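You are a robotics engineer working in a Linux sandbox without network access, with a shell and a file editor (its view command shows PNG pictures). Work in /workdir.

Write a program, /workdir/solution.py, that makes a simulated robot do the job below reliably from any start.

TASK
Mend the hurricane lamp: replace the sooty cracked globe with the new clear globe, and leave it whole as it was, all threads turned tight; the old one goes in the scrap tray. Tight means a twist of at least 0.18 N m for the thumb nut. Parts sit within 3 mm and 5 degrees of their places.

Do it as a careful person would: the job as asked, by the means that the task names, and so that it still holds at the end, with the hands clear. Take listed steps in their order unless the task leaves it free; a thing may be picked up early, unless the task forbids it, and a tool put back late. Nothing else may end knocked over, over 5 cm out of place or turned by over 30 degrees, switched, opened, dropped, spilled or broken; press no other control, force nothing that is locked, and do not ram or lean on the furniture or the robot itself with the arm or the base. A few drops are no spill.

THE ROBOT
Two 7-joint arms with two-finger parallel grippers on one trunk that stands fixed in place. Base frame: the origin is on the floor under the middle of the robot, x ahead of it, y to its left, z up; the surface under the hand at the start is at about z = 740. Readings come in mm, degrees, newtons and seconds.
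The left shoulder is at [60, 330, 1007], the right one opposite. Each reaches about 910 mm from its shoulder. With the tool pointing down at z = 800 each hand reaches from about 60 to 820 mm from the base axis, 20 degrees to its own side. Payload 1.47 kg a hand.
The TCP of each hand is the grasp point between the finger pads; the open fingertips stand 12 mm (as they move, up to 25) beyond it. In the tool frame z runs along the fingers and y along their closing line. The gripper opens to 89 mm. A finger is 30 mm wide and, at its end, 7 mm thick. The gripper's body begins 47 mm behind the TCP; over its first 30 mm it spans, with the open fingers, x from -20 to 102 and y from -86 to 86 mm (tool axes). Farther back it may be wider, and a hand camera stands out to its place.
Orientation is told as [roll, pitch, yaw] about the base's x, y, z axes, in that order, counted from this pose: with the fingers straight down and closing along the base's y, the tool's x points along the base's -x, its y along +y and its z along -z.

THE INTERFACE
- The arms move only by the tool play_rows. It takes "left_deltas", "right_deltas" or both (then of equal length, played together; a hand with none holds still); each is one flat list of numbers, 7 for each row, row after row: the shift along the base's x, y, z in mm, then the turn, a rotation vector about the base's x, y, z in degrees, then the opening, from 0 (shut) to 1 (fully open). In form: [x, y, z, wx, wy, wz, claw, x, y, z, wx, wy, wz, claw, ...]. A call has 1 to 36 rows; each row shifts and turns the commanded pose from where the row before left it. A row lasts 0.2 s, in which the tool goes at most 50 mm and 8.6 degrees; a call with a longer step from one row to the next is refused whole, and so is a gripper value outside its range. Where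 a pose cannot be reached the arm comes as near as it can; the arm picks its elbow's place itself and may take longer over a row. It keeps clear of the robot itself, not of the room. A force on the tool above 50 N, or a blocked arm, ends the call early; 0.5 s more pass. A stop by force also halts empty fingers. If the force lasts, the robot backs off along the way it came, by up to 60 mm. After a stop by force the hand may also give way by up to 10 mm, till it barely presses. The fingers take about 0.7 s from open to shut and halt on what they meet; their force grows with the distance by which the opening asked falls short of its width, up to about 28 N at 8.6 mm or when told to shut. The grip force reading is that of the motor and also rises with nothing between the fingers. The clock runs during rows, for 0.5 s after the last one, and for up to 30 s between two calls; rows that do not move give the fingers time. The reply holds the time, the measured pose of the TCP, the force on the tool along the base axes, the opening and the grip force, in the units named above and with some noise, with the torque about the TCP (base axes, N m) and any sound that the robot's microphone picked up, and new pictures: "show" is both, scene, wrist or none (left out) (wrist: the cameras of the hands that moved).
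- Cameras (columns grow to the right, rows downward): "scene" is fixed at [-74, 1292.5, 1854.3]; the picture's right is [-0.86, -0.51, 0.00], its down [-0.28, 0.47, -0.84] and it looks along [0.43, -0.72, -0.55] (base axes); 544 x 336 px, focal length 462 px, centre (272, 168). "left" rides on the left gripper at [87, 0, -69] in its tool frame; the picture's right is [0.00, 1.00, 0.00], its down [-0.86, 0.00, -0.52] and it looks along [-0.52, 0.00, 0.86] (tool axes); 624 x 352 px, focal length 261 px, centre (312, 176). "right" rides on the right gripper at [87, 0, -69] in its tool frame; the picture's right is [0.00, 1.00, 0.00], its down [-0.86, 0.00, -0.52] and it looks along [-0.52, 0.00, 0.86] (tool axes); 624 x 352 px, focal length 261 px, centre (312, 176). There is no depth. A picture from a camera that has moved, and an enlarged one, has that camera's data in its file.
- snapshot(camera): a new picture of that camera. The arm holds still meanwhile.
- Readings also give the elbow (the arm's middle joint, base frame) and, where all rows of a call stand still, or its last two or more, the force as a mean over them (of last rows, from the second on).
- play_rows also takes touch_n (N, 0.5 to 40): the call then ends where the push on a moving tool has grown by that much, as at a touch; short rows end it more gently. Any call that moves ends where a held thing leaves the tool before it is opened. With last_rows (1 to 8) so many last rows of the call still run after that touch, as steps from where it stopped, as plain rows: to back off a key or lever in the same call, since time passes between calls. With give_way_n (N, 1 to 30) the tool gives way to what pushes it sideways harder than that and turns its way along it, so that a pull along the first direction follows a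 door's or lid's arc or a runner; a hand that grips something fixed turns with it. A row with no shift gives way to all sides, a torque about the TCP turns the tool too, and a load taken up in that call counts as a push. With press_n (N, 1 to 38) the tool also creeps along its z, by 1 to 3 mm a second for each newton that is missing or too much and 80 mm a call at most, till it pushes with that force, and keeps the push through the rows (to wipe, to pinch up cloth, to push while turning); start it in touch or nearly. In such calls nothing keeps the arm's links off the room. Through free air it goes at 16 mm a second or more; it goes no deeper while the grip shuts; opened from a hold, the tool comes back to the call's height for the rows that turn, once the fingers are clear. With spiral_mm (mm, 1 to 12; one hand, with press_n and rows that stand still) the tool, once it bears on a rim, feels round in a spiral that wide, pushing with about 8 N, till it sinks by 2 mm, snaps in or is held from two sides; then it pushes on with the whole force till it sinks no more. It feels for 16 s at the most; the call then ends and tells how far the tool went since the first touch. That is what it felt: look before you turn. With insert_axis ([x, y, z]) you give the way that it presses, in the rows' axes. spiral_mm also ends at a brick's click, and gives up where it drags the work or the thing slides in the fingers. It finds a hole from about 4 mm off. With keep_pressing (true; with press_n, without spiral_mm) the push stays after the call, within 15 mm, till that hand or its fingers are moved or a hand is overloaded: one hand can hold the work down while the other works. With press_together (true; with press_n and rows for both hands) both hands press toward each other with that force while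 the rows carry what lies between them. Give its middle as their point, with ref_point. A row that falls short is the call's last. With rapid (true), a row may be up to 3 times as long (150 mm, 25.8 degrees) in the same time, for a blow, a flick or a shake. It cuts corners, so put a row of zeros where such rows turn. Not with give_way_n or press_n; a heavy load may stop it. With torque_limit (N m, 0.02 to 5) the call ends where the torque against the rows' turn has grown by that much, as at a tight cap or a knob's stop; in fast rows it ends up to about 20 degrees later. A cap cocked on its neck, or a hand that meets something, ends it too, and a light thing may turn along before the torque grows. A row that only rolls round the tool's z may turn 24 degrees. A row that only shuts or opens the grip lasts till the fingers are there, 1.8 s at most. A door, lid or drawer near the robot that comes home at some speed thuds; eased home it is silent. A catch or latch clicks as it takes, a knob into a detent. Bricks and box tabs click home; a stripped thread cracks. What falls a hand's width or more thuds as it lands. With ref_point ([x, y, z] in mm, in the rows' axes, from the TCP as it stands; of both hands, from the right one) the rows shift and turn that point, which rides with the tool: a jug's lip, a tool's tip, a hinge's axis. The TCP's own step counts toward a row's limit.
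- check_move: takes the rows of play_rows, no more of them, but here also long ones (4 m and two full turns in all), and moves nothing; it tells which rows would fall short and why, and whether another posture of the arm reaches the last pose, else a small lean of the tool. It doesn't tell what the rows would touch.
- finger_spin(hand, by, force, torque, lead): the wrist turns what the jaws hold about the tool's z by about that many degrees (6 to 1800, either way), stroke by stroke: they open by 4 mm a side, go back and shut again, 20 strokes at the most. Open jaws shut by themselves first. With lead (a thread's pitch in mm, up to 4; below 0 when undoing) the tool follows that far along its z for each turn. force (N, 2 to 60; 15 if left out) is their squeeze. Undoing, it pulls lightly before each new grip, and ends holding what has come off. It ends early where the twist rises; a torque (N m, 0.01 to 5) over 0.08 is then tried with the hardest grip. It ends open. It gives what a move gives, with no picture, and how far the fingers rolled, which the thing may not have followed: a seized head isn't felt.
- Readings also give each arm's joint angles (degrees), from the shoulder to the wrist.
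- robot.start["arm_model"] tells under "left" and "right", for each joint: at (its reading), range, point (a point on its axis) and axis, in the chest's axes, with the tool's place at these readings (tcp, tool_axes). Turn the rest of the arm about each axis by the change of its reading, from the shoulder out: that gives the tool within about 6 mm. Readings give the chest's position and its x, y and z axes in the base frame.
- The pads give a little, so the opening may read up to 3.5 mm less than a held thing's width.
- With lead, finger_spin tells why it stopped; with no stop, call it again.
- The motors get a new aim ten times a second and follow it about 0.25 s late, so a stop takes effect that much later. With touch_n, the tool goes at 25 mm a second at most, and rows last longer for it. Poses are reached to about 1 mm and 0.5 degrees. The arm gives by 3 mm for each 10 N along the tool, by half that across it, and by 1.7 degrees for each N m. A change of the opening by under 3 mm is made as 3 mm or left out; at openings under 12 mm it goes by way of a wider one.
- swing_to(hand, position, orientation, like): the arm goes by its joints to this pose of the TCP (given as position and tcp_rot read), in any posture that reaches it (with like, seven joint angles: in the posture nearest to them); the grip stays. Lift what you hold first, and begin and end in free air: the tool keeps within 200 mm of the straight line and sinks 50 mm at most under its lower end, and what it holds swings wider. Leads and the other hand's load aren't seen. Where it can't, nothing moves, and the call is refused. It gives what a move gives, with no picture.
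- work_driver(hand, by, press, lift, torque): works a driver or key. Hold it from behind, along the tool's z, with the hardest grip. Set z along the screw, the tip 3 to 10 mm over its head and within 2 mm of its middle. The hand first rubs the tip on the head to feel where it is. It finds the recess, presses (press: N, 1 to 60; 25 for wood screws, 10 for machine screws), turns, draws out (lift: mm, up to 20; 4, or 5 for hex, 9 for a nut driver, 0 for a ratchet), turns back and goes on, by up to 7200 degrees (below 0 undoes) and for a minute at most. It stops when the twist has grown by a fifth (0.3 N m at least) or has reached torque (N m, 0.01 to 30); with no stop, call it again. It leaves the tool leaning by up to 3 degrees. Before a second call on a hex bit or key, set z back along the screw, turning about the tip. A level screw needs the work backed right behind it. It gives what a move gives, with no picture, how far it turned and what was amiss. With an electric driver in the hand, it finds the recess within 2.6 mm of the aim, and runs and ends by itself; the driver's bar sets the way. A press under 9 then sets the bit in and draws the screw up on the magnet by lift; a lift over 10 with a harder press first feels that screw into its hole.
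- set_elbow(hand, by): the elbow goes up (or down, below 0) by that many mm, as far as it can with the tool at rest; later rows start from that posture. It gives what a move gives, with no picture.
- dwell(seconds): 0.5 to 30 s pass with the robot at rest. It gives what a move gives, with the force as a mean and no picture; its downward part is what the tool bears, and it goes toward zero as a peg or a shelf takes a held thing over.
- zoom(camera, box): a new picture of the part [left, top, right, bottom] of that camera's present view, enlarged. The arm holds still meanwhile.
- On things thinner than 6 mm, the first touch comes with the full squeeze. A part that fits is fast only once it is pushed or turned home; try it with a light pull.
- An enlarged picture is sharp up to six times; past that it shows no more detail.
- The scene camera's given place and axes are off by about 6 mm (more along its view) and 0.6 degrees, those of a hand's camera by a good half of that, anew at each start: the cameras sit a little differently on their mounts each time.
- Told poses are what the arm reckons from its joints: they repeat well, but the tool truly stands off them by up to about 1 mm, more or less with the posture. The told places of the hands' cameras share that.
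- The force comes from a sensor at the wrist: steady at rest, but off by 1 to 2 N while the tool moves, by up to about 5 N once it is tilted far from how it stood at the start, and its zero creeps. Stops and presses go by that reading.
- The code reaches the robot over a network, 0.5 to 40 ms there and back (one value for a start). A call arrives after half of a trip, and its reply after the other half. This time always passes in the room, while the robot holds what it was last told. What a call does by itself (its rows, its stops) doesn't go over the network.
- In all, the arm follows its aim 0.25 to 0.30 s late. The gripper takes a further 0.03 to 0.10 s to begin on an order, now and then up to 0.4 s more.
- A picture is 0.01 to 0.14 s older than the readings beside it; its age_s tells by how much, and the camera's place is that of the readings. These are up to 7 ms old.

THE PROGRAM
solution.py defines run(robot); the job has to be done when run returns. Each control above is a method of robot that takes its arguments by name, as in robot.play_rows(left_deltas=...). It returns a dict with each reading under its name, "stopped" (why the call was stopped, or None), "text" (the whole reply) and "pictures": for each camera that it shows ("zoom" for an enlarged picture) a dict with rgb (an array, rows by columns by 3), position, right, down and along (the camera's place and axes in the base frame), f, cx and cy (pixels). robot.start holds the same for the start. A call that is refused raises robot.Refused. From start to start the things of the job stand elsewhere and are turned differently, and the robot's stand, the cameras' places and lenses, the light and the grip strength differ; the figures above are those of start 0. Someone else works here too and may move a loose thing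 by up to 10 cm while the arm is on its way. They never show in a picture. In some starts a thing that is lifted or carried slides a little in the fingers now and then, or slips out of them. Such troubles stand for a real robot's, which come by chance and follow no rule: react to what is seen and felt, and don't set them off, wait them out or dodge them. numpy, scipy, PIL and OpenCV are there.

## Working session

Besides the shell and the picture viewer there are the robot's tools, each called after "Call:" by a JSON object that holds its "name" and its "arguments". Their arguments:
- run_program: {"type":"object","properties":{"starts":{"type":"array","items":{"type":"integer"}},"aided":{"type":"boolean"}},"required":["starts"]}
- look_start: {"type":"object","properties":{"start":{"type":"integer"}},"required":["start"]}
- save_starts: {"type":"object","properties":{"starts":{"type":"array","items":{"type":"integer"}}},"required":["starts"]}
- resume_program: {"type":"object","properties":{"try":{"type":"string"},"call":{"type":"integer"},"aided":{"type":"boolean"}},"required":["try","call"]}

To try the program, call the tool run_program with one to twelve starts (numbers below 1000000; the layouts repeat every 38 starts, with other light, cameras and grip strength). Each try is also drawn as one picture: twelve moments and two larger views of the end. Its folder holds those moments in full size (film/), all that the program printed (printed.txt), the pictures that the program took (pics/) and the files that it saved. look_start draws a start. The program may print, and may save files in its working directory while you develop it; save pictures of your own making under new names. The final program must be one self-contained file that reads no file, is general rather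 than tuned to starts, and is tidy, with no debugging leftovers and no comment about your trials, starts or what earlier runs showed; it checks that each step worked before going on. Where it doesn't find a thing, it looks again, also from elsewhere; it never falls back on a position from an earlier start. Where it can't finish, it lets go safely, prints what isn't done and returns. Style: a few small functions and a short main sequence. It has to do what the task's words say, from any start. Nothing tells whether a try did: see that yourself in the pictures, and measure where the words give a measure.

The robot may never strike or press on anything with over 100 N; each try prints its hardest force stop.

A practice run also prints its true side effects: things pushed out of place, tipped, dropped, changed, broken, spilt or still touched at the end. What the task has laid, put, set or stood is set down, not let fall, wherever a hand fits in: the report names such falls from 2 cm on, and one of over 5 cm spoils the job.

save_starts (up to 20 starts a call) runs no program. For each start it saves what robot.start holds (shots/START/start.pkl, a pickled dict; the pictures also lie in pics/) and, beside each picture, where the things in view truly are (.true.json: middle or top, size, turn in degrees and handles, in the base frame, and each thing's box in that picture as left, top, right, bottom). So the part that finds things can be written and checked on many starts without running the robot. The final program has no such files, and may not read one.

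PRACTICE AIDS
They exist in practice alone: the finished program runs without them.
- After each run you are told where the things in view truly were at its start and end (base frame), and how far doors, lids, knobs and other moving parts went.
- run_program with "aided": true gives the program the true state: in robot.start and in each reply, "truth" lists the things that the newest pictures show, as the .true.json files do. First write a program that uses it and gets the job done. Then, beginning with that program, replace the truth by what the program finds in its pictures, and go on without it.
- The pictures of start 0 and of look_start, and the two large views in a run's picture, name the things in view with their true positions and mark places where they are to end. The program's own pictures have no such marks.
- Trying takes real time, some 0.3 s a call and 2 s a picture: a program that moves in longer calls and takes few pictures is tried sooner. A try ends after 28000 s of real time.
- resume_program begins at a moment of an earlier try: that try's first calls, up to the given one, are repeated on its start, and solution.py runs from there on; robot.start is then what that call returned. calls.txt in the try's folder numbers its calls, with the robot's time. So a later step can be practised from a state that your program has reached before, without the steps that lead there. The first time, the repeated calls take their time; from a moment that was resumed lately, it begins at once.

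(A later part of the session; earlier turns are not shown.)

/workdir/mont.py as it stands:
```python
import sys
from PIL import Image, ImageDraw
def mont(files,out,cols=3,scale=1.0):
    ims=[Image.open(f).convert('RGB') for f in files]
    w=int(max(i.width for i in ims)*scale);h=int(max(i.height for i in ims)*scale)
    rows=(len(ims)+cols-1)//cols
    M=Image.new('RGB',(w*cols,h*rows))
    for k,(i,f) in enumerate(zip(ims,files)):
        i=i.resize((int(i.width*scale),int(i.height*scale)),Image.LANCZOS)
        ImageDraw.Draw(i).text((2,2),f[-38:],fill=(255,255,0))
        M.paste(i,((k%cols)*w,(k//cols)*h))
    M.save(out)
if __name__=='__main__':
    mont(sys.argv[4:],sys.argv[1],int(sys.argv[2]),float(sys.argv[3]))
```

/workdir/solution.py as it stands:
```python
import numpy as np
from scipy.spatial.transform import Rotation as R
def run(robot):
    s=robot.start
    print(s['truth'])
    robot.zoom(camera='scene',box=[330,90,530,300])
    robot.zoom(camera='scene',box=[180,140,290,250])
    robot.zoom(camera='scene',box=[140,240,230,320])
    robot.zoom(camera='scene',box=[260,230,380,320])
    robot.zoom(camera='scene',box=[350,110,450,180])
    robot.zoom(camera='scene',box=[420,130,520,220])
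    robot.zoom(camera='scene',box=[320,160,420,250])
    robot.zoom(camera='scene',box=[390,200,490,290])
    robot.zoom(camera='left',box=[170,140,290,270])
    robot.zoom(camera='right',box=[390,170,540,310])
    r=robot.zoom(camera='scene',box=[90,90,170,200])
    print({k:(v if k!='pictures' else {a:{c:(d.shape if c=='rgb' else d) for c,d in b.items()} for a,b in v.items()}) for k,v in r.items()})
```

```bash
cd /workdir; ls runs/004_start1 runs/004_start1/*/; python3 mont.py v/a.png 3 1 $(ls runs/004_start1/pics/*zoom*.png)
```

```text
runs/004_start1:
calls.txt
film
film.png
pics
printed.txt
solution.py

runs/004_start1/film/:
00_0s.png
01_0s.png
02_0s.png
03_0s.png
04_0s.png
05_0s.png
06_0s.png
07_0s.png
08_0s.png
09_0s.png
10_0s.png
11_0s.png

runs/004_start1/pics/:
000_left.json
000_left.png
000_right.json
000_right.png
000_scene.json
000_scene.png
001_zoom.json
001_zoom.png
002_zoom.json
002_zoom.png
003_zoom.json
003_zoom.png
004_zoom.json
004_zoom.png
005_zoom.json
005_zoom.png
006_zoom.json
006_zoom.png
007_zoom.json
007_zoom.png
008_zoom.json
008_zoom.png
009_zoom.json
009_zoom.png
010_zoom.json
010_zoom.png
011_zoom.json
011_zoom.png
```

View /workdir/v/a.png

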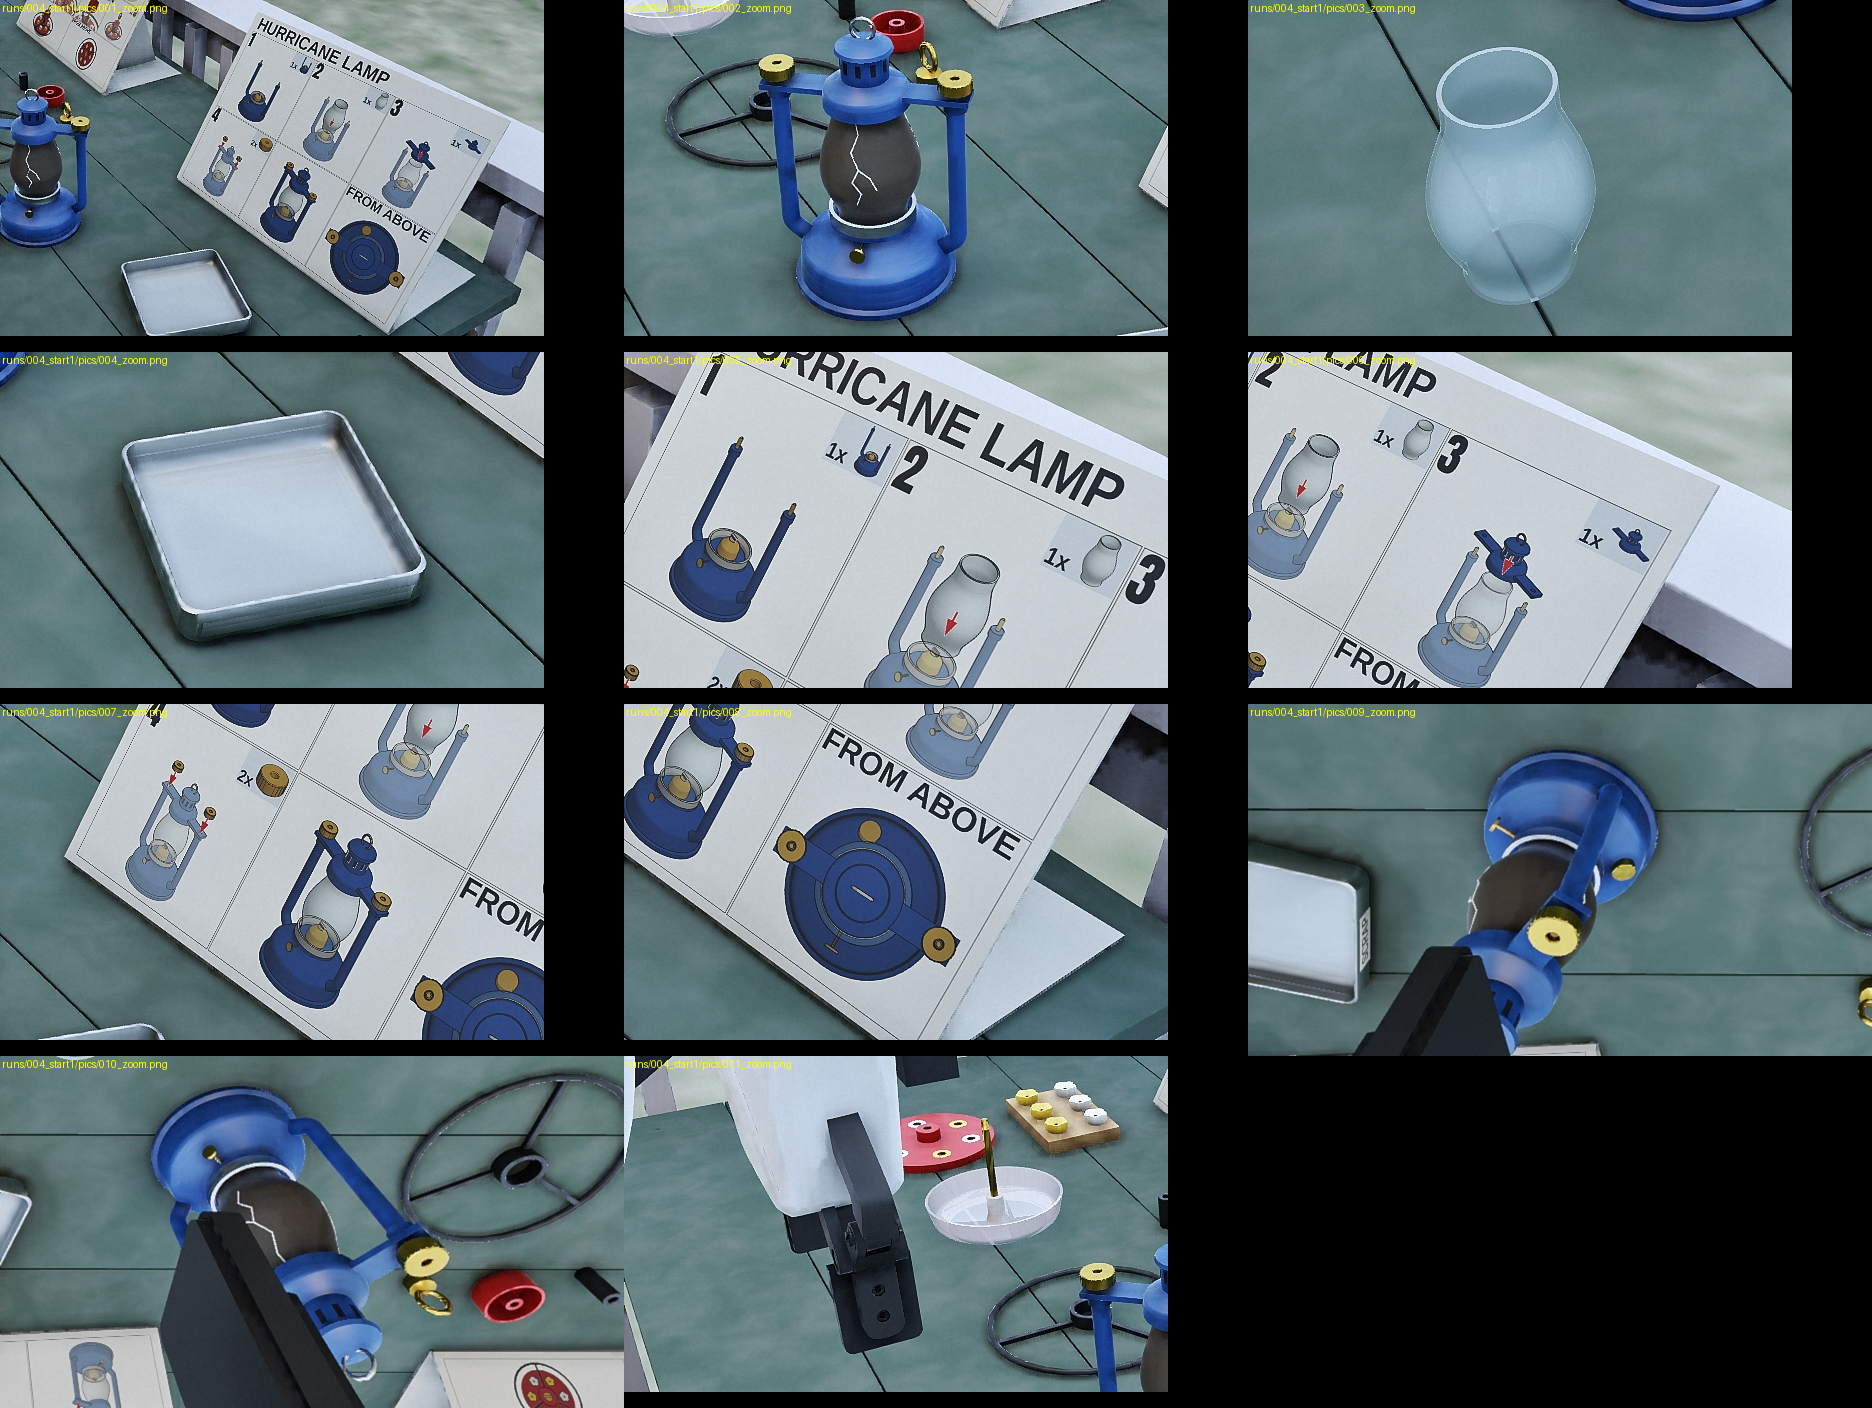

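```bash
cd /workdir; cat > kin.py <<'E'
import numpy as np, pickle, json
from scipy.spatial.transform import Rotation as Rot
R0=np.diag([-1.,1,-1])
def fk(m,q):
    R=np.eye(3);t=np.zeros(3);P=[];A=[]
    for p,a,q0,qi in zip(m['point'],m['axis'],m['at'],q):
        p=np.array(p);a=np.array(a)/np.linalg.norm(a)
        P.append(R@p+t);A.append(R@a)
        Ri=Rot.from_rotvec(a*np.radians(qi-q0)).as_matrix()
        t=t+R@(p-Ri@p);R=R@Ri
    return R@np.array(m['tcp'])+t, R@np.array(m['tool_axes']).T, np.array(P),np.array(A)
def truth(s):
    th={}
    for c in ['scene','left','right']:
        for t in json.load(open(f'shots/{s}/pics/000_{c}.true.json'))['things']:
            th[(t['name'],tuple(t.get('centre',t.get('top'))))]=t
    o={'nuts':[]}
    for (n,c),t in th.items():
        if n=='thumb nut': o['nuts'].append(np.array(c))
        else: o[n]=(np.array(c),t['yaw'])
    return o
if __name__=='__main__':
    d=pickle.load(open('shots/0/start.pkl','rb'))
    for h in ['left','right']:
        p,R,P,A=fk(d['arm_model'][h],[0]*7)
        print(h,p.round(1),R.round(2),P.round(1),A.round(2),sep='\n')
    L=np.array([60,330]);Rr=np.array([60,-330])
    for s in range(38):
        o=truth(s); d=pickle.load(open(f'shots/{s}/start.pkl','rb'))
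        f=lambda c:'%3d/%3d'%(np.linalg.norm(c[:2]-L),np.linalg.norm(c[:2]-Rr))
        la=o['lamp tank'][0]
        print(s,'lamp',f(la),'nuts',*[f(n) for n in o['nuts']],'globe',f(o['clear globe'][0]),'tray',f(o['scrap tray'][0]),'d_lg %d d_lt %d d_gt %d'%tuple(np.linalg.norm((a-b)[:2]) for a,b in [(la,o['clear globe'][0]),(la,o['scrap tray'][0]),(o['clear globe'][0],o['scrap tray'][0])]),np.round(d['left_joint angles']).astype(int),np.round(d['right_joint angles']).astype(int))
E
python3 kin.py
```

```text
left
[-41.  329.8 882.4]
[[-1.  0.  0.]
 [-0. -1. -0.]
 [ 0. -0.  1.]]
[[ 60.  330.    0. ]
 [ 60.  330.    0. ]
 [ 60.  330.  293. ]
 [112.5 330.  293. ]
 [ 35.  330.  635.5]
 [ 35.  330.  635.5]
 [-41.  329.9 732.6]]
[[ 0.  0. -1.]
 [-0.  1.  0.]
 [-0. -0. -1.]
 [-0.  1. -0.]
 [-0. -0. -1.]
 [-0.  1. -0.]
 [-0.  0. -1.]]
right
[ -41.  -330.1  882.3]
[[-1.  0.  0.]
 [-0. -1.  0.]
 [ 0.  0.  1.]]
[[  60.  -330.     0. ]
 [  60.  -330.     0. ]
 [  60.  -329.9  293. ]
 [ 112.5 -330.   293. ]
 [  35.  -330.   635.5]
 [  35.  -330.   635.5]
 [ -41.  -330.   732.5]]
[[ 0.  0.  1.]
 [-0.  1.  0.]
 [ 0. -0.  1.]
 [-0.  1. -0.]
 [-0.  0.  1.]
 [-0.  1. -0.]
 [ 0.  0.  1.]]
0 lamp 459/657 nuts 411/684 512/635 globe 549/558 tray 768/714 d_lg 159 d_lt 325 d_gt 227 [  71  -46  -36  118  -26  100 -141] [  38   -7    3  104    0   83 -138]
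1 lamp 542/788 nuts 485/788 600/793 globe 436/539 tray 709/702 d_lg 249 d_lt 270 d_gt 281 [-65 -35  34 115  19  95 146] [  93  -16  -35  101   -9   92 -122]
2 lamp 539/746 nuts 506/778 580/718 globe 715/501 tray 576/559 d_lg 400 d_lt 223 d_gt 184 [  66  -43  -25  120  -17  100 -136] [  42  -12   -4   98   -1   94 -142]
3 lamp 484/665 nuts 510/733 466/597 globe 477/439 tray 714/576 d_lg 227 d_lt 305 d_gt 250 [  74  -39  -28  109  -18  106 -134] [  36   -9    5  106    1   83 -140]
4 lamp 566/688 nuts 569/749 573/630 globe 617/545 tray 795/642 d_lg 186 d_lt 298 d_gt 177 [  54  -27  -18  118   -8   89 -142] [  49  -16  -11  109   -3   87 -141]
5 lamp 567/766 nuts 505/756 631/782 globe 662/606 tray 900/800 d_lg 254 d_lt 397 d_gt 246 [-28 -16 -23 113  -6  82 132] [  43  -14   -5  108   -1   86 -142]
6 lamp 620/725 nuts 653/793 594/658 globe 474/473 tray 777/692 d_lg 262 d_lt 214 d_gt 324 [  87  -35  -48  114  -25   91 -136] [  58  -23  -20  107   -8   95 -141]
7 lamp 396/565 nuts 369/623 431/509 globe 502/442 tray 756/613 d_lg 166 d_lt 368 d_gt 270 [  48  -32  -30  120  -15   89 -157] [  36  -10    4  108    1   82 -141]
8 lamp 542/552 nuts 525/610 568/498 globe 710/788 tray 845/724 d_lg 244 d_lt 304 d_gt 236 [  53  -18  -15   97   -5  100 -143] [  58  -23  -19  107   -7   95 -141]
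9 lamp 610/914 nuts 678/962 542/868 globe 442/629 tray 681/842 d_lg 285 d_lt 174 d_gt 263 [  69  -50  -34  117  -26  106 -142] [  48   -5    6   93    0   92 -126]
10 lamp 622/817 nuts 633/876 619/760 globe 587/626 tray 795/797 d_lg 204 d_lt 239 d_gt 218 [  60  -37  -22  119  -13   96 -140] [  35  -10    3   95    1   94 -142]
11 lamp 620/736 nuts 629/797 619/677 globe 704/630 tray 857/756 d_lg 194 d_lt 281 d_gt 158 [  63  -36  -24  118  -14   96 -138] [  57  -25  -20  115   -8   89 -141]
12 lamp 533/763 nuts 493/789 576/742 globe 500/513 tray 691/674 d_lg 256 d_lt 255 d_gt 214 [  67  -41  -35  116  -22   98 -144] [  35   -7    4   87    0   99 -141]
13 lamp 547/695 nuts 525/742 576/653 globe 604/523 tray 723/679 d_lg 217 d_lt 214 d_gt 165 [  60  -39  -22  118  -14   98 -140] [  39  -12    0  109    0   83 -141]
14 lamp 517/707 nuts 450/666 583/750 globe 577/606 tray 745/723 d_lg 150 d_lt 258 d_gt 172 [  77  -46  -28  114  -21  108 -130] [  34   -9    4   97    1   92 -142]
15 lamp 550/767 nuts 486/752 615/787 globe 627/603 tray 755/759 d_lg 239 d_lt 255 d_gt 165 [  80  -53  -27  114  -23  114 -127] [  16    4   14   93   -1   84 -150]
16 lamp 513/713 nuts 469/738 562/693 globe 732/837 tray 767/723 d_lg 218 d_lt 293 d_gt 179 [-62 -39  39 122  24  90 150] [  49  -15  -11  111   -3   84 -141]
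17 lamp 655/839 nuts 692/906 622/771 globe 498/596 tray 564/418 d_lg 247 d_lt 429 d_gt 205 [  76  -48  -28  116  -21  107 -130] [  46  -14   -9   98   -2   96 -142]
18 lamp 544/698 nuts 524/745 572/655 globe 588/566 tray 822/746 d_lg 168 d_lt 305 d_gt 243 [  72  -41  -39  120  -24   94 -141] [  51  -15  -13   99   -3   96 -142]
19 lamp 623/645 nuts 633/709 621/583 globe 670/455 tray 828/625 d_lg 233 d_lt 255 d_gt 189 [  42  -23   -8  119   -3   84 -145] [  76  -39  -42  119  -25   93 -139]
20 lamp 597/737 nuts 539/738 657/742 globe 571/537 tray 777/665 d_lg 210 d_lt 272 d_gt 209 [  74  -35  -32  120  -18   91 -133] [  45  -16   -7  113   -2   82 -142]
21 lamp 535/729 nuts 519/776 560/684 globe 509/512 tray 689/697 d_lg 222 d_lt 200 d_gt 220 [  75  -37  -41  118  -24   91 -140] [  41  -12   -3  102   -1   90 -142]
22 lamp 593/669 nuts 570/714 623/628 globe 695/579 tray 831/754 d_lg 184 d_lt 244 d_gt 180 [  74  -34  -30  113  -16   97 -134] [  59  -20  -20  106   -7   94 -140]
23 lamp 624/766 nuts 579/783 674/757 globe 551/538 tray 785/687 d_lg 229 d_lt 265 d_gt 238 [  82  -50  -44  123  -32   96 -134] [  55  -20  -17  115   -6   84 -140]
24 lamp 577/801 nuts 576/854 586/750 globe 535/523 tray 826/786 d_lg 289 d_lt 328 d_gt 323 [  70  -48  -37  122  -27   99 -141] [   8    6   24   87   -3   87 -148]
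25 lamp 460/630 nuts 437/682 493/582 globe 605/562 tray 691/732 d_lg 188 d_lt 230 d_gt 170 [  49  -31  -15  116   -8   95 -145] [  53  -17  -14  104   -4   92 -141]
26 lamp 528/822 nuts 555/887 509/757 globe 628/553 tray 788/742 d_lg 370 d_lt 388 d_gt 202 [-70 -30  41 114  19  90 147] [  37  -15    9   98    2   96 -134]
27 lamp 665/728 nuts 668/785 670/673 globe 614/455 tray 794/666 d_lg 280 d_lt 209 d_gt 230 [  67  -21  -26  100   -9   99 -138] [  58  -27  -21  120   -9   86 -140]
28 lamp 659/738 nuts 656/792 669/688 globe 651/543 tray 856/711 d_lg 218 d_lt 268 d_gt 216 [  38  -18  -14  116   -4   82 -155] [  59  -20  -20  109   -6   90 -140]
29 lamp 556/721 nuts 568/784 553/659 globe 452/426 tray 699/664 d_lg 297 d_lt 206 d_gt 306 [  59  -39  -21  115  -13  102 -141] [  50  -16  -11  109   -3   86 -141]
30 lamp 595/856 nuts 600/909 597/803 globe 543/573 tray 737/758 d_lg 298 d_lt 275 d_gt 221 [  68  -53  -34  123  -28  102 -142] [  28    9   12   88   -2   84 -139]
31 lamp 608/654 nuts 586/700 637/611 globe 492/426 tray 750/586 d_lg 236 d_lt 211 d_gt 272 [  75  -28  -30  101  -14  103 -136] [  69  -33  -27  114  -14   95 -136]
32 lamp 502/782 nuts 493/832 520/735 globe 584/708 tray 783/829 d_lg 159 d_lt 319 d_gt 198 [  51  -40  -26  114  -17  102 -154] [  38   -2    4   86    0   95 -137]
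33 lamp 588/853 nuts 545/865 635/846 globe 446/536 tray 667/691 d_lg 317 d_lt 265 d_gt 236 [  68  -43  -34  113  -23  103 -144] [  44  -16    3  103    1   93 -133]
34 lamp 379/639 nuts 318/654 442/631 globe 434/490 tray 663/612 d_lg 165 d_lt 312 d_gt 237 [  56  -40  -29  115  -18  101 -151] [  44  -14    4  100    1   93 -132]
35 lamp 503/708 nuts 449/723 559/700 globe 512/460 tray 722/649 d_lg 260 d_lt 288 d_gt 244 [  80  -42  -30  110  -21  107 -130] [  22    3   12   81    0   96 -146]
36 lamp 560/783 nuts 601/852 525/715 globe 591/582 tray 745/691 d_lg 244 d_lt 297 d_gt 159 [-53 -28  36 118  16  85 158] [  45  -14   -7  113   -2   82 -141]
37 lamp 614/873 nuts 594/908 641/843 globe 662/784 tray 759/754 d_lg 159 d_lt 305 d_gt 148 [  69  -46  -35  118  -25  101 -142] [  36   -4    4   85    0   99 -139]
```

```bash
cd /workdir; cat > lib0.py <<'E'
import numpy as np
from scipy.spatial.transform import Rotation as Rot
from scipy.optimize import least_squares
R0=np.diag([-1.,1,-1])
def rot(yaw=0,pitch=0,roll=0): return Rot.from_euler('xyz',[roll,pitch,yaw],degrees=True).as_matrix()@R0
def rpy(R): return Rot.from_matrix(R@R0).as_euler('xyz',degrees=True)
def fk(m,q):
    R=np.eye(3);t=np.zeros(3)
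    for p,a,q0,qi in zip(m['point'],m['axis'],m['at'],q):
        p=np.array(p);a=np.array(a)/np.linalg.norm(a)
        Ri=Rot.from_rotvec(a*np.radians(qi-q0)).as_matrix()
        t=t+R@(p-Ri@p);R=R@Ri
    return R@np.array(m['tcp'])+t+[0,0,1007], R@np.array(m['tool_axes']).T
class Arm:
    def __init__(s,robot,hand):
        s.r=robot;s.h=hand;s.last=robot.start;s.claw=1.0
        s.take(robot.start); s.p=s.mp.copy(); s.R=s.mR.copy(); s.claw=min(1,s.gap/88.8)
    def take(s,r):
        h=s.h;s.last=r
        s.mp=np.array(r[h+'_position']);a=r[h+'_tcp_rot'];s.mR=rot(a[2],a[1],a[0]);s.gap=r[h+'_finger_gap'];s.F=np.array(r[h+'_contact_force'])
    def show(s,tag=''):
        r=s.last;h=s.h
        print(tag,'t',r['time_s'],r[h+'_position'],r[h+'_tcp_rot'],'F',r[h+'_contact_force'],'T',r[h+'_wrist_torque'],'gap',r[h+'_finger_gap'],r[h+'_grasp_force'],'J',[round(x) for x in r[h+'_joint angles']],r['stopped'] or '',*[l for l in r['text'].split('\n') if not l.startswith(('left_','right_','time_s','chest'))])
    def sync(s): s.p=s.mp.copy();s.R=s.mR.copy()
    def go(s,p=None,R=None,claw=None,step=40,turn=8,tail=0,**kw):
        p=s.p if p is None else np.array(p,float);R=s.R if R is None else R
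        if claw is not None:s.claw=claw
        d=p-s.p;w=Rot.from_matrix(R@s.R.T).as_rotvec(degrees=True)
        n=int(max(1,np.ceil(np.linalg.norm(d)/step),np.ceil(np.linalg.norm(w)/turn)))
        rows=[[*(d/n),*(w/n),s.claw]]*n+[[0]*6+[s.claw]]*tail
        while rows:
            r=s.r.play_rows(**{s.h+'_deltas':[float(x) for row in rows[:36] for x in row]},**kw);rows=rows[36:]
            s.take(r)
            if r['stopped']: s.sync();return r
        s.p=p;s.R=R
        return r
    def swing(s,p,R,like=None):
        kw={} if like is None else {'like':[float(x) for x in like]}
        r=s.r.swing_to(hand=s.h,position=[float(x) for x in p],orientation=[float(x) for x in rpy(R)],**kw);s.take(r);s.p=np.array(p,float);s.R=R;return r
    def spin(s,**kw):
        r=s.r.finger_spin(hand=s.h,**kw);s.take(r);s.sync();s.claw=min(1,s.gap/88.8);return r
def T(r,name): return [t for t in r['truth'] if t['name']==name]
E
cat > t.py <<'E'
def run(robot):
    L=Arm(robot,'left');Rr=Arm(robot,'right')
    nuts=[np.array(t['centre']) for t in T(robot.start,'thumb nut')]
    n=nuts[0]
    L.swing([420,350,1050],rot(180),like=[0,0,0,90,0,90,0]);L.show('swing')
    L.go([420,350,790]);L.show()
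    for c in [1.0,0.6,0.3,0.0]:
        L.go([420,350,775],claw=c,tail=4);L.show('c')
        L.go([420,350,740],step=2,touch_n=4);L.show('touch')
        L.go(tail=3);L.show('still')
        L.go([420,350,790]);L.show('up')
    L.go([420,350,1020],claw=0.6,show='wrist')
    L.go([n[0],n[1],1020],rot(140),show='both');L.show()
    L.go([n[0],n[1],960],show='both');L.show()
    L.go([n[0],n[1],938],step=5,claw=0.45,show='both');L.show()
    robot.zoom(camera='scene',box=[170,120,290,220])
    L.go(claw=0.2,show='both');L.show('grip')
    robot.zoom(camera='scene',box=[170,120,290,220])
E
cat lib0.py t.py > solution.py
```

```text
(no output)
```

Call:
{"name": "run_program", "arguments": {"starts": [1], "aided": true}}

```text
start 1: the program ran to its end; ended at 38 s after 25 calls; force stops 0; side effects: hurr nut0 is still touched; picture: runs/005_start1/film.png
truly, at the start (base frame, mm): lamp tank middle [596.0, 248.0, 831.0], turned -40.0 degrees; clear globe middle [415.0, 76.0, 795.0], turned 170.0 degrees; lamp crown middle [596.0, 248.0, 934.0], turned -40.0 degrees; thumb nut middle [544.0, 292.0, 918.0], turned -40.0 degrees; thumb nut middle [647.0, 204.0, 918.0], turned -40.0 degrees; sooty cracked globe middle [596.0, 248.0, 851.0], turned -40.0 degrees; scrap tray top [684.0, -8.0, 744.0], turned 163.0 degrees
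truly, at the end (base frame, mm): lamp tank middle [596.0, 248.0, 831.0], turned -41.0 degrees; clear globe middle [415.0, 76.0, 795.0], turned 170.0 degrees; lamp crown middle [596.0, 248.0, 934.0], turned -41.0 degrees; thumb nut middle [544.0, 293.0, 918.0], turned -41.0 degrees; thumb nut middle [647.0, 204.0, 918.0], turned -41.0 degrees; sooty cracked globe middle [596.0, 248.0, 851.0], turned -40.0 degrees; scrap tray top [684.0, -8.0, 744.0], turned 163.0 degrees; perch ring middle [615.0, 520.0, 746.0], turned -90.0 degrees; hanging eye middle [770.0, 490.0, 764.0], turned -90.0 degrees; scrap tray middle [684.0, -8.0, 752.0], turned 163.0 degrees; ant moat middle [780.0, 580.0, 752.0], turned -90.0 degrees
 z of: [170.0, -180.0] stopped in row 7 (left hand): the force on the tool changed by as much as was asked; the commanded pose now lies on the row's line, as far along as the tool got
still t 23.6 [420.0, 349.7, 765.1] [0.1, 0.2, 180.0] F [-0.1, -0.2, 0.2] T [0.03, 0.0, 0.0] gap 26.7 0.1 J [-2, 5, -2, 152, 0, 23, -4]  left joints allow a turn about the tool's z of: [170.0, -180.0]
up t 24.4 [419.0, 349.5, 789.7] [0.1, 0.2, 179.9] F [0.1, -0.2, -0.1] T [0.02, 0.01, 0.01] gap 26.7 0.1 J [-2, 0, -2, 152, 0, 28, -3]  left joints allow a turn about the tool's z of: [170.0, -170.0]
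c t 25.9 [420.1, 350.3, 775.3] [0.1, 0.2, 180.0] F [-0.1, -0.2, -0.1] T [0.02, 0.0, 0.0] gap 0.0 22.8 J [-2, 3, -2, 152, 0, 25, -4]  left joints allow a turn about the tool's z of: [170.0, -180.0]
touch t 28.0 [420.3, 349.9, 764.4] [0.1, 0.2, 180.0] F [-0.1, -0.2, 0.5] T [0.02, 0.01, 0.01] gap 0.0 22.1 J [-2, 5, -2, 152, 0, 23, -4] stopped in row 8 (left hand): the force on the tool changed by as much as was asked; the commanded pose now lies on the row's line, as far along as the tool got left joints allow a turn about the tool's z of: [170.0, -180.0] stopped in row 8 (left hand): the force on the tool changed by as much as was asked; the commanded pose now lies on the row's line, as far along as the tool got
still t 29.4 [420.2, 350.0, 764.4] [0.1, 0.2, 180.0] F [-0.1, -0.2, 0.3] T [0.02, 0.01, 0.0] gap 0.0 22.8 J [-2, 5, -2, 152, 0, 23, -4]  left joints allow a turn about the tool's z of: [170.0, -180.0]
up t 30.1 [419.0, 350.3, 789.6] [0.1, 0.1, 179.9] F [-0.1, -0.1, -0.1] T [0.02, -0.01, -0.01] gap 0.0 23.3 J [-2, 0, -2, 152, 0, 28, -3]  left joints allow a turn about the tool's z of: [170.0, -170.0]
 t 33.8 [544.3, 291.7, 1019.8] [-0.2, -0.1, 140.0] F [0.1, 0.2, -0.2] T [-0.03, 0.01, 0.01] gap 53.3 0.1 J [5, 1, 0, 106, 0, 72, -35]  left joints allow a turn about the tool's z of: [140.0, -210.0]
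 t 34.8 [544.3, 291.8, 960.4] [-0.2, -0.1, 140.1] F [0.0, -0.3, 0.5] T [0.05, -0.01, 0.01] gap 53.3 0.0 J [5, 3, 0, 114, 0, 62, -35]  left joints allow a turn about the tool's z of: [140.0, -210.0]
 t 36.4 [543.9, 292.1, 937.7] [-0.2, -0.2, 140.1] F [0.0, -0.2, 0.3] T [0.02, 0.01, 0.0] gap 40.0 0.1 J [5, 5, 0, 116, 0, 59, -35]  left joints allow a turn about the tool's z of: [140.0, -210.0]
grip t 38.3 [543.9, 292.3, 937.7] [-0.2, -0.2, 140.1] F [-0.3, 0.0, 0.3] T [0.02, 0.02, 0.0] gap 25.7 27.6 J [5, 5, 0, 116, 0, 59, -35]  left joints allow a turn about the tool's z of: [140.0, -210.0]
```

```bash
cd /workdir; cut -c1-170 runs/005_start1/printed.txt | head -14; ls runs/005_start1/pics/*.png; python3 mont.py v/a.png 3 1 $(ls runs/005_start1/pics/*.png | tail -n +4)
```

```text
swing t 3.7 [420.4, 350.2, 1050.1] [0.1, -0.3, 179.9] F [0.0, -0.1, 0.0] T [0.02, 0.0, 0.0] gap 88.7 0.1 J [-2, -23, -1, 126, 0, 78, -3] 
 t 5.6 [419.3, 350.1, 790.2] [0.1, -0.2, 180.0] F [-0.4, 0.1, -0.3] T [-0.01, -0.05, 0.0] gap 88.7 0.0 J [-2, 0, -2, 151, 0, 29, -4]  left joints allow a turn about the t
c t 7.2 [420.2, 349.5, 775.5] [0.1, 0.0, -180.0] F [0.0, -0.1, 0.1] T [0.01, 0.01, 0.01] gap 88.7 0.0 J [-2, 3, -2, 152, 0, 26, -4]  left joints allow a turn about the to
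touch t 10.6 [420.9, 350.0, 752.2] [0.1, 0.0, -180.0] F [0.1, -0.1, 0.1] T [0.02, 0.01, 0.0] gap 88.7 0.0 J [-2, 7, -1, 152, 1, 21, -4] stopped in row 14 (left hand): the
still t 12.0 [420.9, 350.0, 752.2] [0.1, 0.0, -180.0] F [-0.1, -0.1, 0.5] T [0.02, -0.02, 0.0] gap 88.7 0.0 J [-2, 7, -1, 152, 1, 21, -4]  left joints allow a turn about 
up t 12.8 [418.7, 349.7, 789.6] [0.1, 0.1, 180.0] F [0.0, 0.0, -0.1] T [0.0, 0.0, 0.0] gap 88.7 0.1 J [-2, 0, -2, 152, 0, 28, -3]  left joints allow a turn about the tool
c t 14.3 [418.8, 350.3, 775.4] [0.1, 0.1, -180.0] F [0.0, 0.0, 0.2] T [0.01, 0.0, 0.0] gap 52.7 0.2 J [-2, 2, -2, 152, 0, 26, -4]  left joints allow a turn about the tool
touch t 16.6 [418.9, 350.4, 762.6] [0.1, 0.1, 180.0] F [0.0, -0.3, 0.6] T [0.03, -0.01, 0.0] gap 52.7 0.0 J [-2, 5, -2, 152, 0, 23, -4] stopped in row 9 (left hand): the 
still t 17.9 [418.8, 350.4, 762.6] [0.1, 0.1, 180.0] F [0.0, -0.3, 0.6] T [0.05, -0.01, 0.0] gap 52.7 0.1 J [-2, 5, -2, 152, 1, 23, -4]  left joints allow a turn about th
up t 18.7 [419.7, 349.0, 789.8] [0.1, 0.2, 180.0] F [0.0, -0.3, -0.1] T [0.04, 0.01, -0.01] gap 52.7 0.1 J [-2, 0, -2, 152, 0, 28, -3]  left joints allow a turn about the
c t 20.2 [419.8, 349.8, 775.1] [0.1, 0.2, 180.0] F [-0.1, -0.3, 0.0] T [0.05, -0.02, 0.0] gap 26.7 0.1 J [-2, 3, -2, 152, 0, 25, -4]  left joints allow a turn about the t
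touch t 22.2 [420.2, 349.7, 765.1] [0.1, 0.2, 180.0] F [0.2, -0.3, 0.3] T [0.04, 0.0, 0.0] gap 26.7 0.1 J [-2, 5, -2, 152, 0, 23, -4] stopped in row 7 (left hand): the fo
still t 23.6 [420.0, 349.7, 765.1] [0.1, 0.2, 180.0] F [-0.1, -0.2, 0.2] T [0.03, 0.0, 0.0] gap 26.7 0.1 J [-2, 5, -2, 152, 0, 23, -4]  left joints allow a turn about the
up t 24.4 [419.0, 349.5, 789.7] [0.1, 0.2, 179.9] F [0.1, -0.2, -0.1] T [0.02, 0.01, 0.01] gap 26.7 0.1 J [-2, 0, -2, 152, 0, 28, -3]  left joints allow a turn about the 
runs/005_start1/pics/000_left.png
runs/005_start1/pics/000_right.png
runs/005_start1/pics/000_scene.png
runs/005_start1/pics/024_left.png
runs/005_start1/pics/025_left.png
runs/005_start1/pics/025_scene.png
runs/005_start1/pics/026_left.png
runs/005_start1/pics/026_scene.png
runs/005_start1/pics/027_left.png
runs/005_start1/pics/027_scene.png
runs/005_start1/pics/028_zoom.png
runs/005_start1/pics/029_left.png
runs/005_start1/pics/029_scene.png
runs/005_start1/pics/030_zoom.png
```

View /workdir/v/a.png

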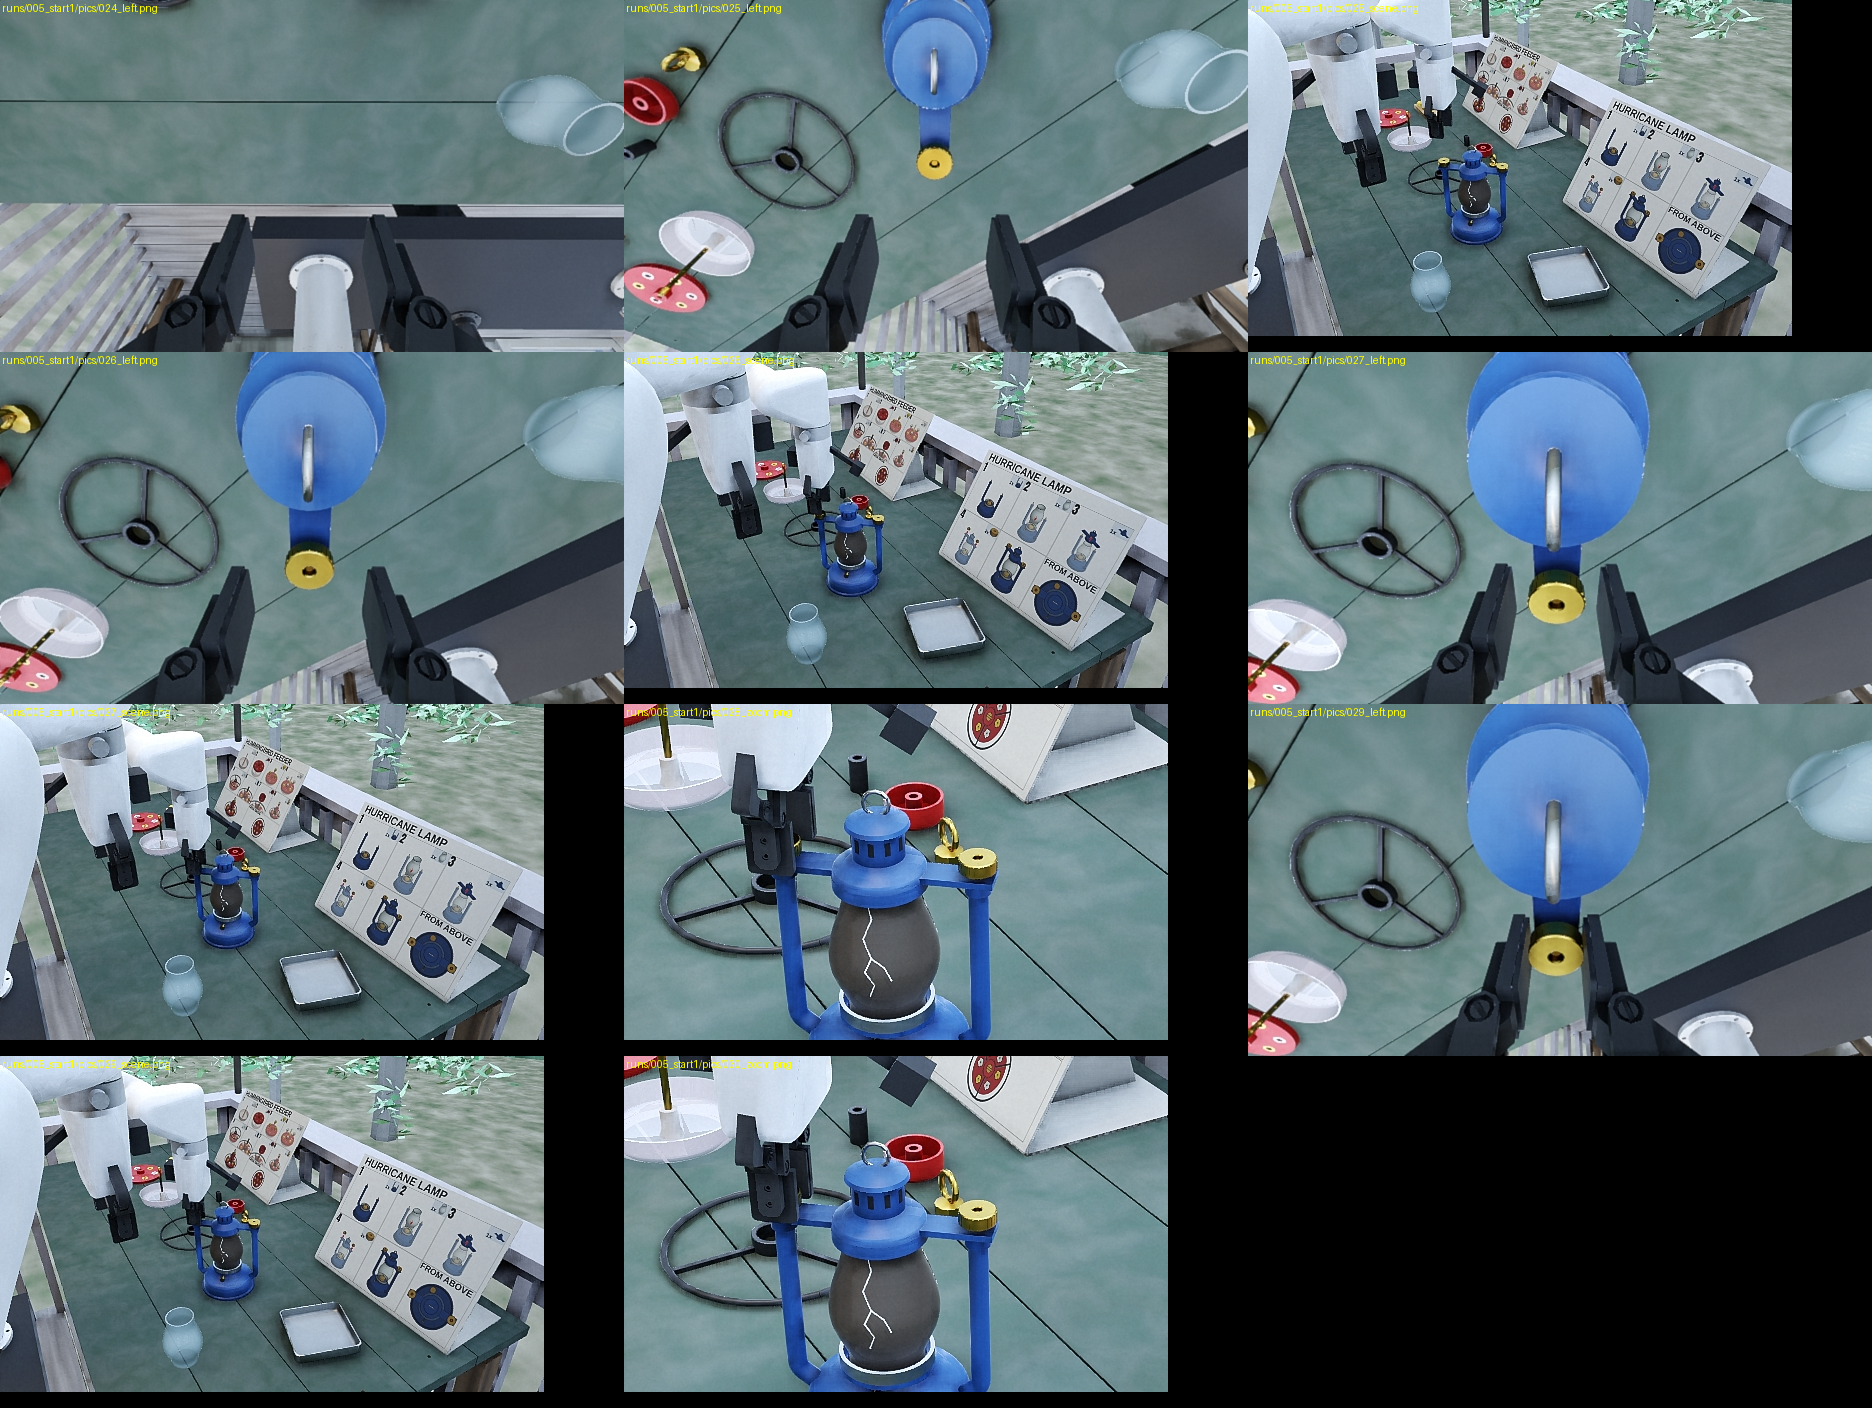

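```bash
cd /workdir; tail -3 runs/005_start1/calls.txt | cut -c1-200; python3 - <<'E'
s=open('lib0.py').read()
s=s.replace("""r['stopped'] or '',*[l for l in r['text'].split('\\n') if not l.startswith(('left_','right_','time_s','chest'))])""","""*[l[:200] for l in r['text'].split('\\n') if not l.startswith(('left_','right_','time_s','chest','left joints','right joints'))])""")
s=s.replace(""",'J',[round(x) for x in r[h+'_joint angles']],""",""",'J7',round(r[h+'_joint angles'][6]),""")
s+='''
def tr(r,*names):
    print('   truth',[(t['name'][:6],t.get('centre'),t['yaw'],t.get('tilt')) for t in r.get('truth',[]) if any(n in t['name'] for n in names)])
'''
open('lib0.py','w').write(s)
E
cat > t.py <<'E'
def run(robot):
    L=Arm(robot,'left');L.claw=0.2
    L.show()
    for k in range(5):
        L.go(R=Rot.from_euler('z',4,degrees=True).as_matrix()@L.R,claw=0.1,tail=2);L.show('turn')
    tr(robot.snapshot(camera='scene'),'nut','tank')
    for k in range(4):
        r=L.spin(by=-360,lead=-1.0,force=25);L.show('spin')
        tr(robot.snapshot(camera='scene'),'nut','tank')
        robot.snapshot(camera='left')
        if L.gap<28: break
E
cat lib0.py t.py > solution.py
```

```text
23 36.4 s zoom
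24 38.3 s play_rows
25 38.4 s zoom
```

Call:
{"name": "resume_program", "arguments": {"try": "runs/005_start1", "call": 24, "aided": true}}

```text
start 1: the program ran to its end; ended at 190 s after 18 calls; force stops 0; side effects: none; picture: runs/006_start1/film.png
truly, at the start (base frame, mm): lamp tank middle [596.0, 248.0, 831.0], turned -40.0 degrees; clear globe middle [415.0, 76.0, 795.0], turned 170.0 degrees; lamp crown middle [596.0, 248.0, 934.0], turned -40.0 degrees; thumb nut middle [544.0, 292.0, 918.0], turned -40.0 degrees; thumb nut middle [647.0, 204.0, 918.0], turned -40.0 degrees; sooty cracked globe middle [596.0, 248.0, 851.0], turned -40.0 degrees; scrap tray top [684.0, -8.0, 744.0], turned 163.0 degrees
truly, at the end (base frame, mm): lamp tank middle [592.0, 250.0, 831.0], turned -40.0 degrees; clear globe middle [415.0, 76.0, 795.0], turned 170.0 degrees; lamp crown middle [592.0, 250.0, 934.0], turned -40.0 degrees; thumb nut middle [540.0, 294.0, 922.0], turned -26.0 degrees; thumb nut middle [644.0, 207.0, 918.0], turned -40.0 degrees; sooty cracked globe middle [592.0, 250.0, 851.0], turned -40.0 degrees; scrap tray top [684.0, -8.0, 744.0], turned 163.0 degrees; perch ring middle [615.0, 520.0, 746.0], turned -90.0 degrees; hanging eye middle [770.0, 490.0, 764.0], turned -90.0 degrees; scrap tray middle [684.0, -8.0, 752.0], turned 163.0 degrees; ant moat middle [780.0, 580.0, 752.0], turned -90.0 degrees
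 t 38.3 [544.1, 292.1, 937.7] [-0.2, -0.2, 140.1] F [-0.3, 0.0, 0.3] T [0.02, 0.02, 0.0] gap 25.7 27.3 J7 -35
turn t 39.5 [544.1, 292.1, 937.7] [-0.2, -0.2, 143.9] F [-0.2, -0.1, 0.2] T [0.02, -0.01, -0.02] gap 25.7 26.9 J7 -31
turn t 40.6 [544.1, 292.1, 937.7] [-0.2, -0.2, 147.7] F [0.1, -0.1, 0.2] T [0.0, 0.0, -0.02] gap 25.7 27.4 J7 -28
turn t 41.8 [544.1, 292.1, 937.7] [-0.2, -0.2, 151.9] F [0.1, -0.2, 0.1] T [0.02, 0.02, -0.02] gap 25.7 27.0 J7 -24
turn t 43.0 [544.1, 292.2, 937.7] [-0.2, -0.2, 155.9] F [0.2, -0.2, 0.0] T [0.03, 0.03, -0.02] gap 25.7 27.3 J7 -20
turn t 44.1 [544.1, 292.2, 937.7] [-0.2, -0.2, 159.9] F [0.0, -0.3, 0.2] T [0.05, 0.0, 0.0] gap 25.7 27.4 J7 -16
   truth [('lamp t', [596.0, 248.0, 831.0], -41.0, 0), ('thumb ', [544.0, 293.0, 918.0], -21.0, 0), ('thumb ', [647.0, 204.0, 918.0], -41.0, 0)]
spin t 80.2 [542.2, 292.0, 937.9] [0.0, 0.1, 160.1] F [0.1, -0.3, -0.1] T [0.05, 0.01, 0.0] gap 38.4 0.0 J7 -15 fingers rolled: -360.0 strokes: 4
   truth [('lamp t', [594.0, 248.0, 831.0], -40.0, 0), ('thumb ', [542.0, 292.0, 919.0], -21.0, 0), ('thumb ', [647.0, 205.0, 918.0], -40.0, 0)]
spin t 117.0 [541.8, 292.5, 938.4] [-0.2, 0.3, 160.3] F [0.0, -0.1, 0.1] T [0.01, 0.01, 0.01] gap 38.4 0.1 J7 -15 fingers rolled: -360.0 strokes: 4
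   truth [('lamp t', [594.0, 249.0, 831.0], -40.0, 0), ('thumb ', [542.0, 293.0, 920.0], -22.0, 0), ('thumb ', [646.0, 205.0, 918.0], -40.0, 0)]
spin t 153.3 [540.6, 292.7, 938.8] [-0.3, 0.7, 160.1] F [0.1, 0.0, 0.3] T [0.02, 0.01, 0.01] gap 38.1 0.0 J7 -15 fingers rolled: -360.0 strokes: 4
   truth [('lamp t', [593.0, 249.0, 831.0], -40.0, 0), ('thumb ', [541.0, 293.0, 921.0], -23.0, 0), ('thumb ', [645.0, 206.0, 918.0], -40.0, 0)]
spin t 190.1 [539.8, 293.5, 939.9] [-0.2, 1.1, 160.2] F [0.0, 0.2, 0.0] T [-0.02, 0.0, 0.01] gap 38.1 0.0 J7 -16 fingers rolled: -360.0 strokes: 4
   truth [('lamp t', [592.0, 250.0, 831.0], -40.0, 0), ('thumb ', [540.0, 294.0, 922.0], -26.0, 0), ('thumb ', [644.0, 207.0, 918.0], -40.0, 0)]
```

```bash
cd /workdir; cat > t.py <<'E'
import time
def roll(A,deg,dz=0,claw=None,tail=0,per=24,**kw):
    if claw is not None:A.claw=claw
    n=int(np.ceil(abs(deg)/per))
    rows=[0,0,dz/n,0,0,deg/n,A.claw]*n+[0,0,0,0,0,0,A.claw]*tail
    r=A.r.play_rows(**{A.h+'_deltas':rows},**kw);A.take(r)
    if r['stopped']:A.sync()
    else:
        A.p=A.p+[0,0,dz];A.R=Rot.from_euler('z',deg,degrees=True).as_matrix()@A.R
    return r
def run(robot):
    L=Arm(robot,'left');L.claw=0.2
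    L.show()
    L.go(R=rot(140),claw=0.42,tail=3);L.show()
    roll(L,-130);L.show()
    for k in range(16):
        t0=time.time()
        L.go(claw=0);L.go(tail=2);L.show('grip')
        roll(L,320,dz=320/360,tail=2);L.show('turned')
        tr(robot.snapshot(camera='scene'),'nut','tank')
        F0=L.F[2]
        L.go(L.p+[0,0,0.6],tail=2);L.show('pull')
        if L.F[2]>-0.8:
            L.go(L.p+[0,0,0.6],tail=2);L.show('pull2')
            if L.F[2]>-0.8: break
            L.go(L.p-[0,0,0.6])
        L.go(L.p-[0,0,0.6]);L.go(claw=0.42)
        roll(L,-320)
        print(time.time()-t0)
    L.go(L.p+[0,0,20],tail=2,show='both');L.show('up')
    tr(L.last,'nut','tank')
E
cat lib0.py t.py > solution.py
```

```text
(no output)
```

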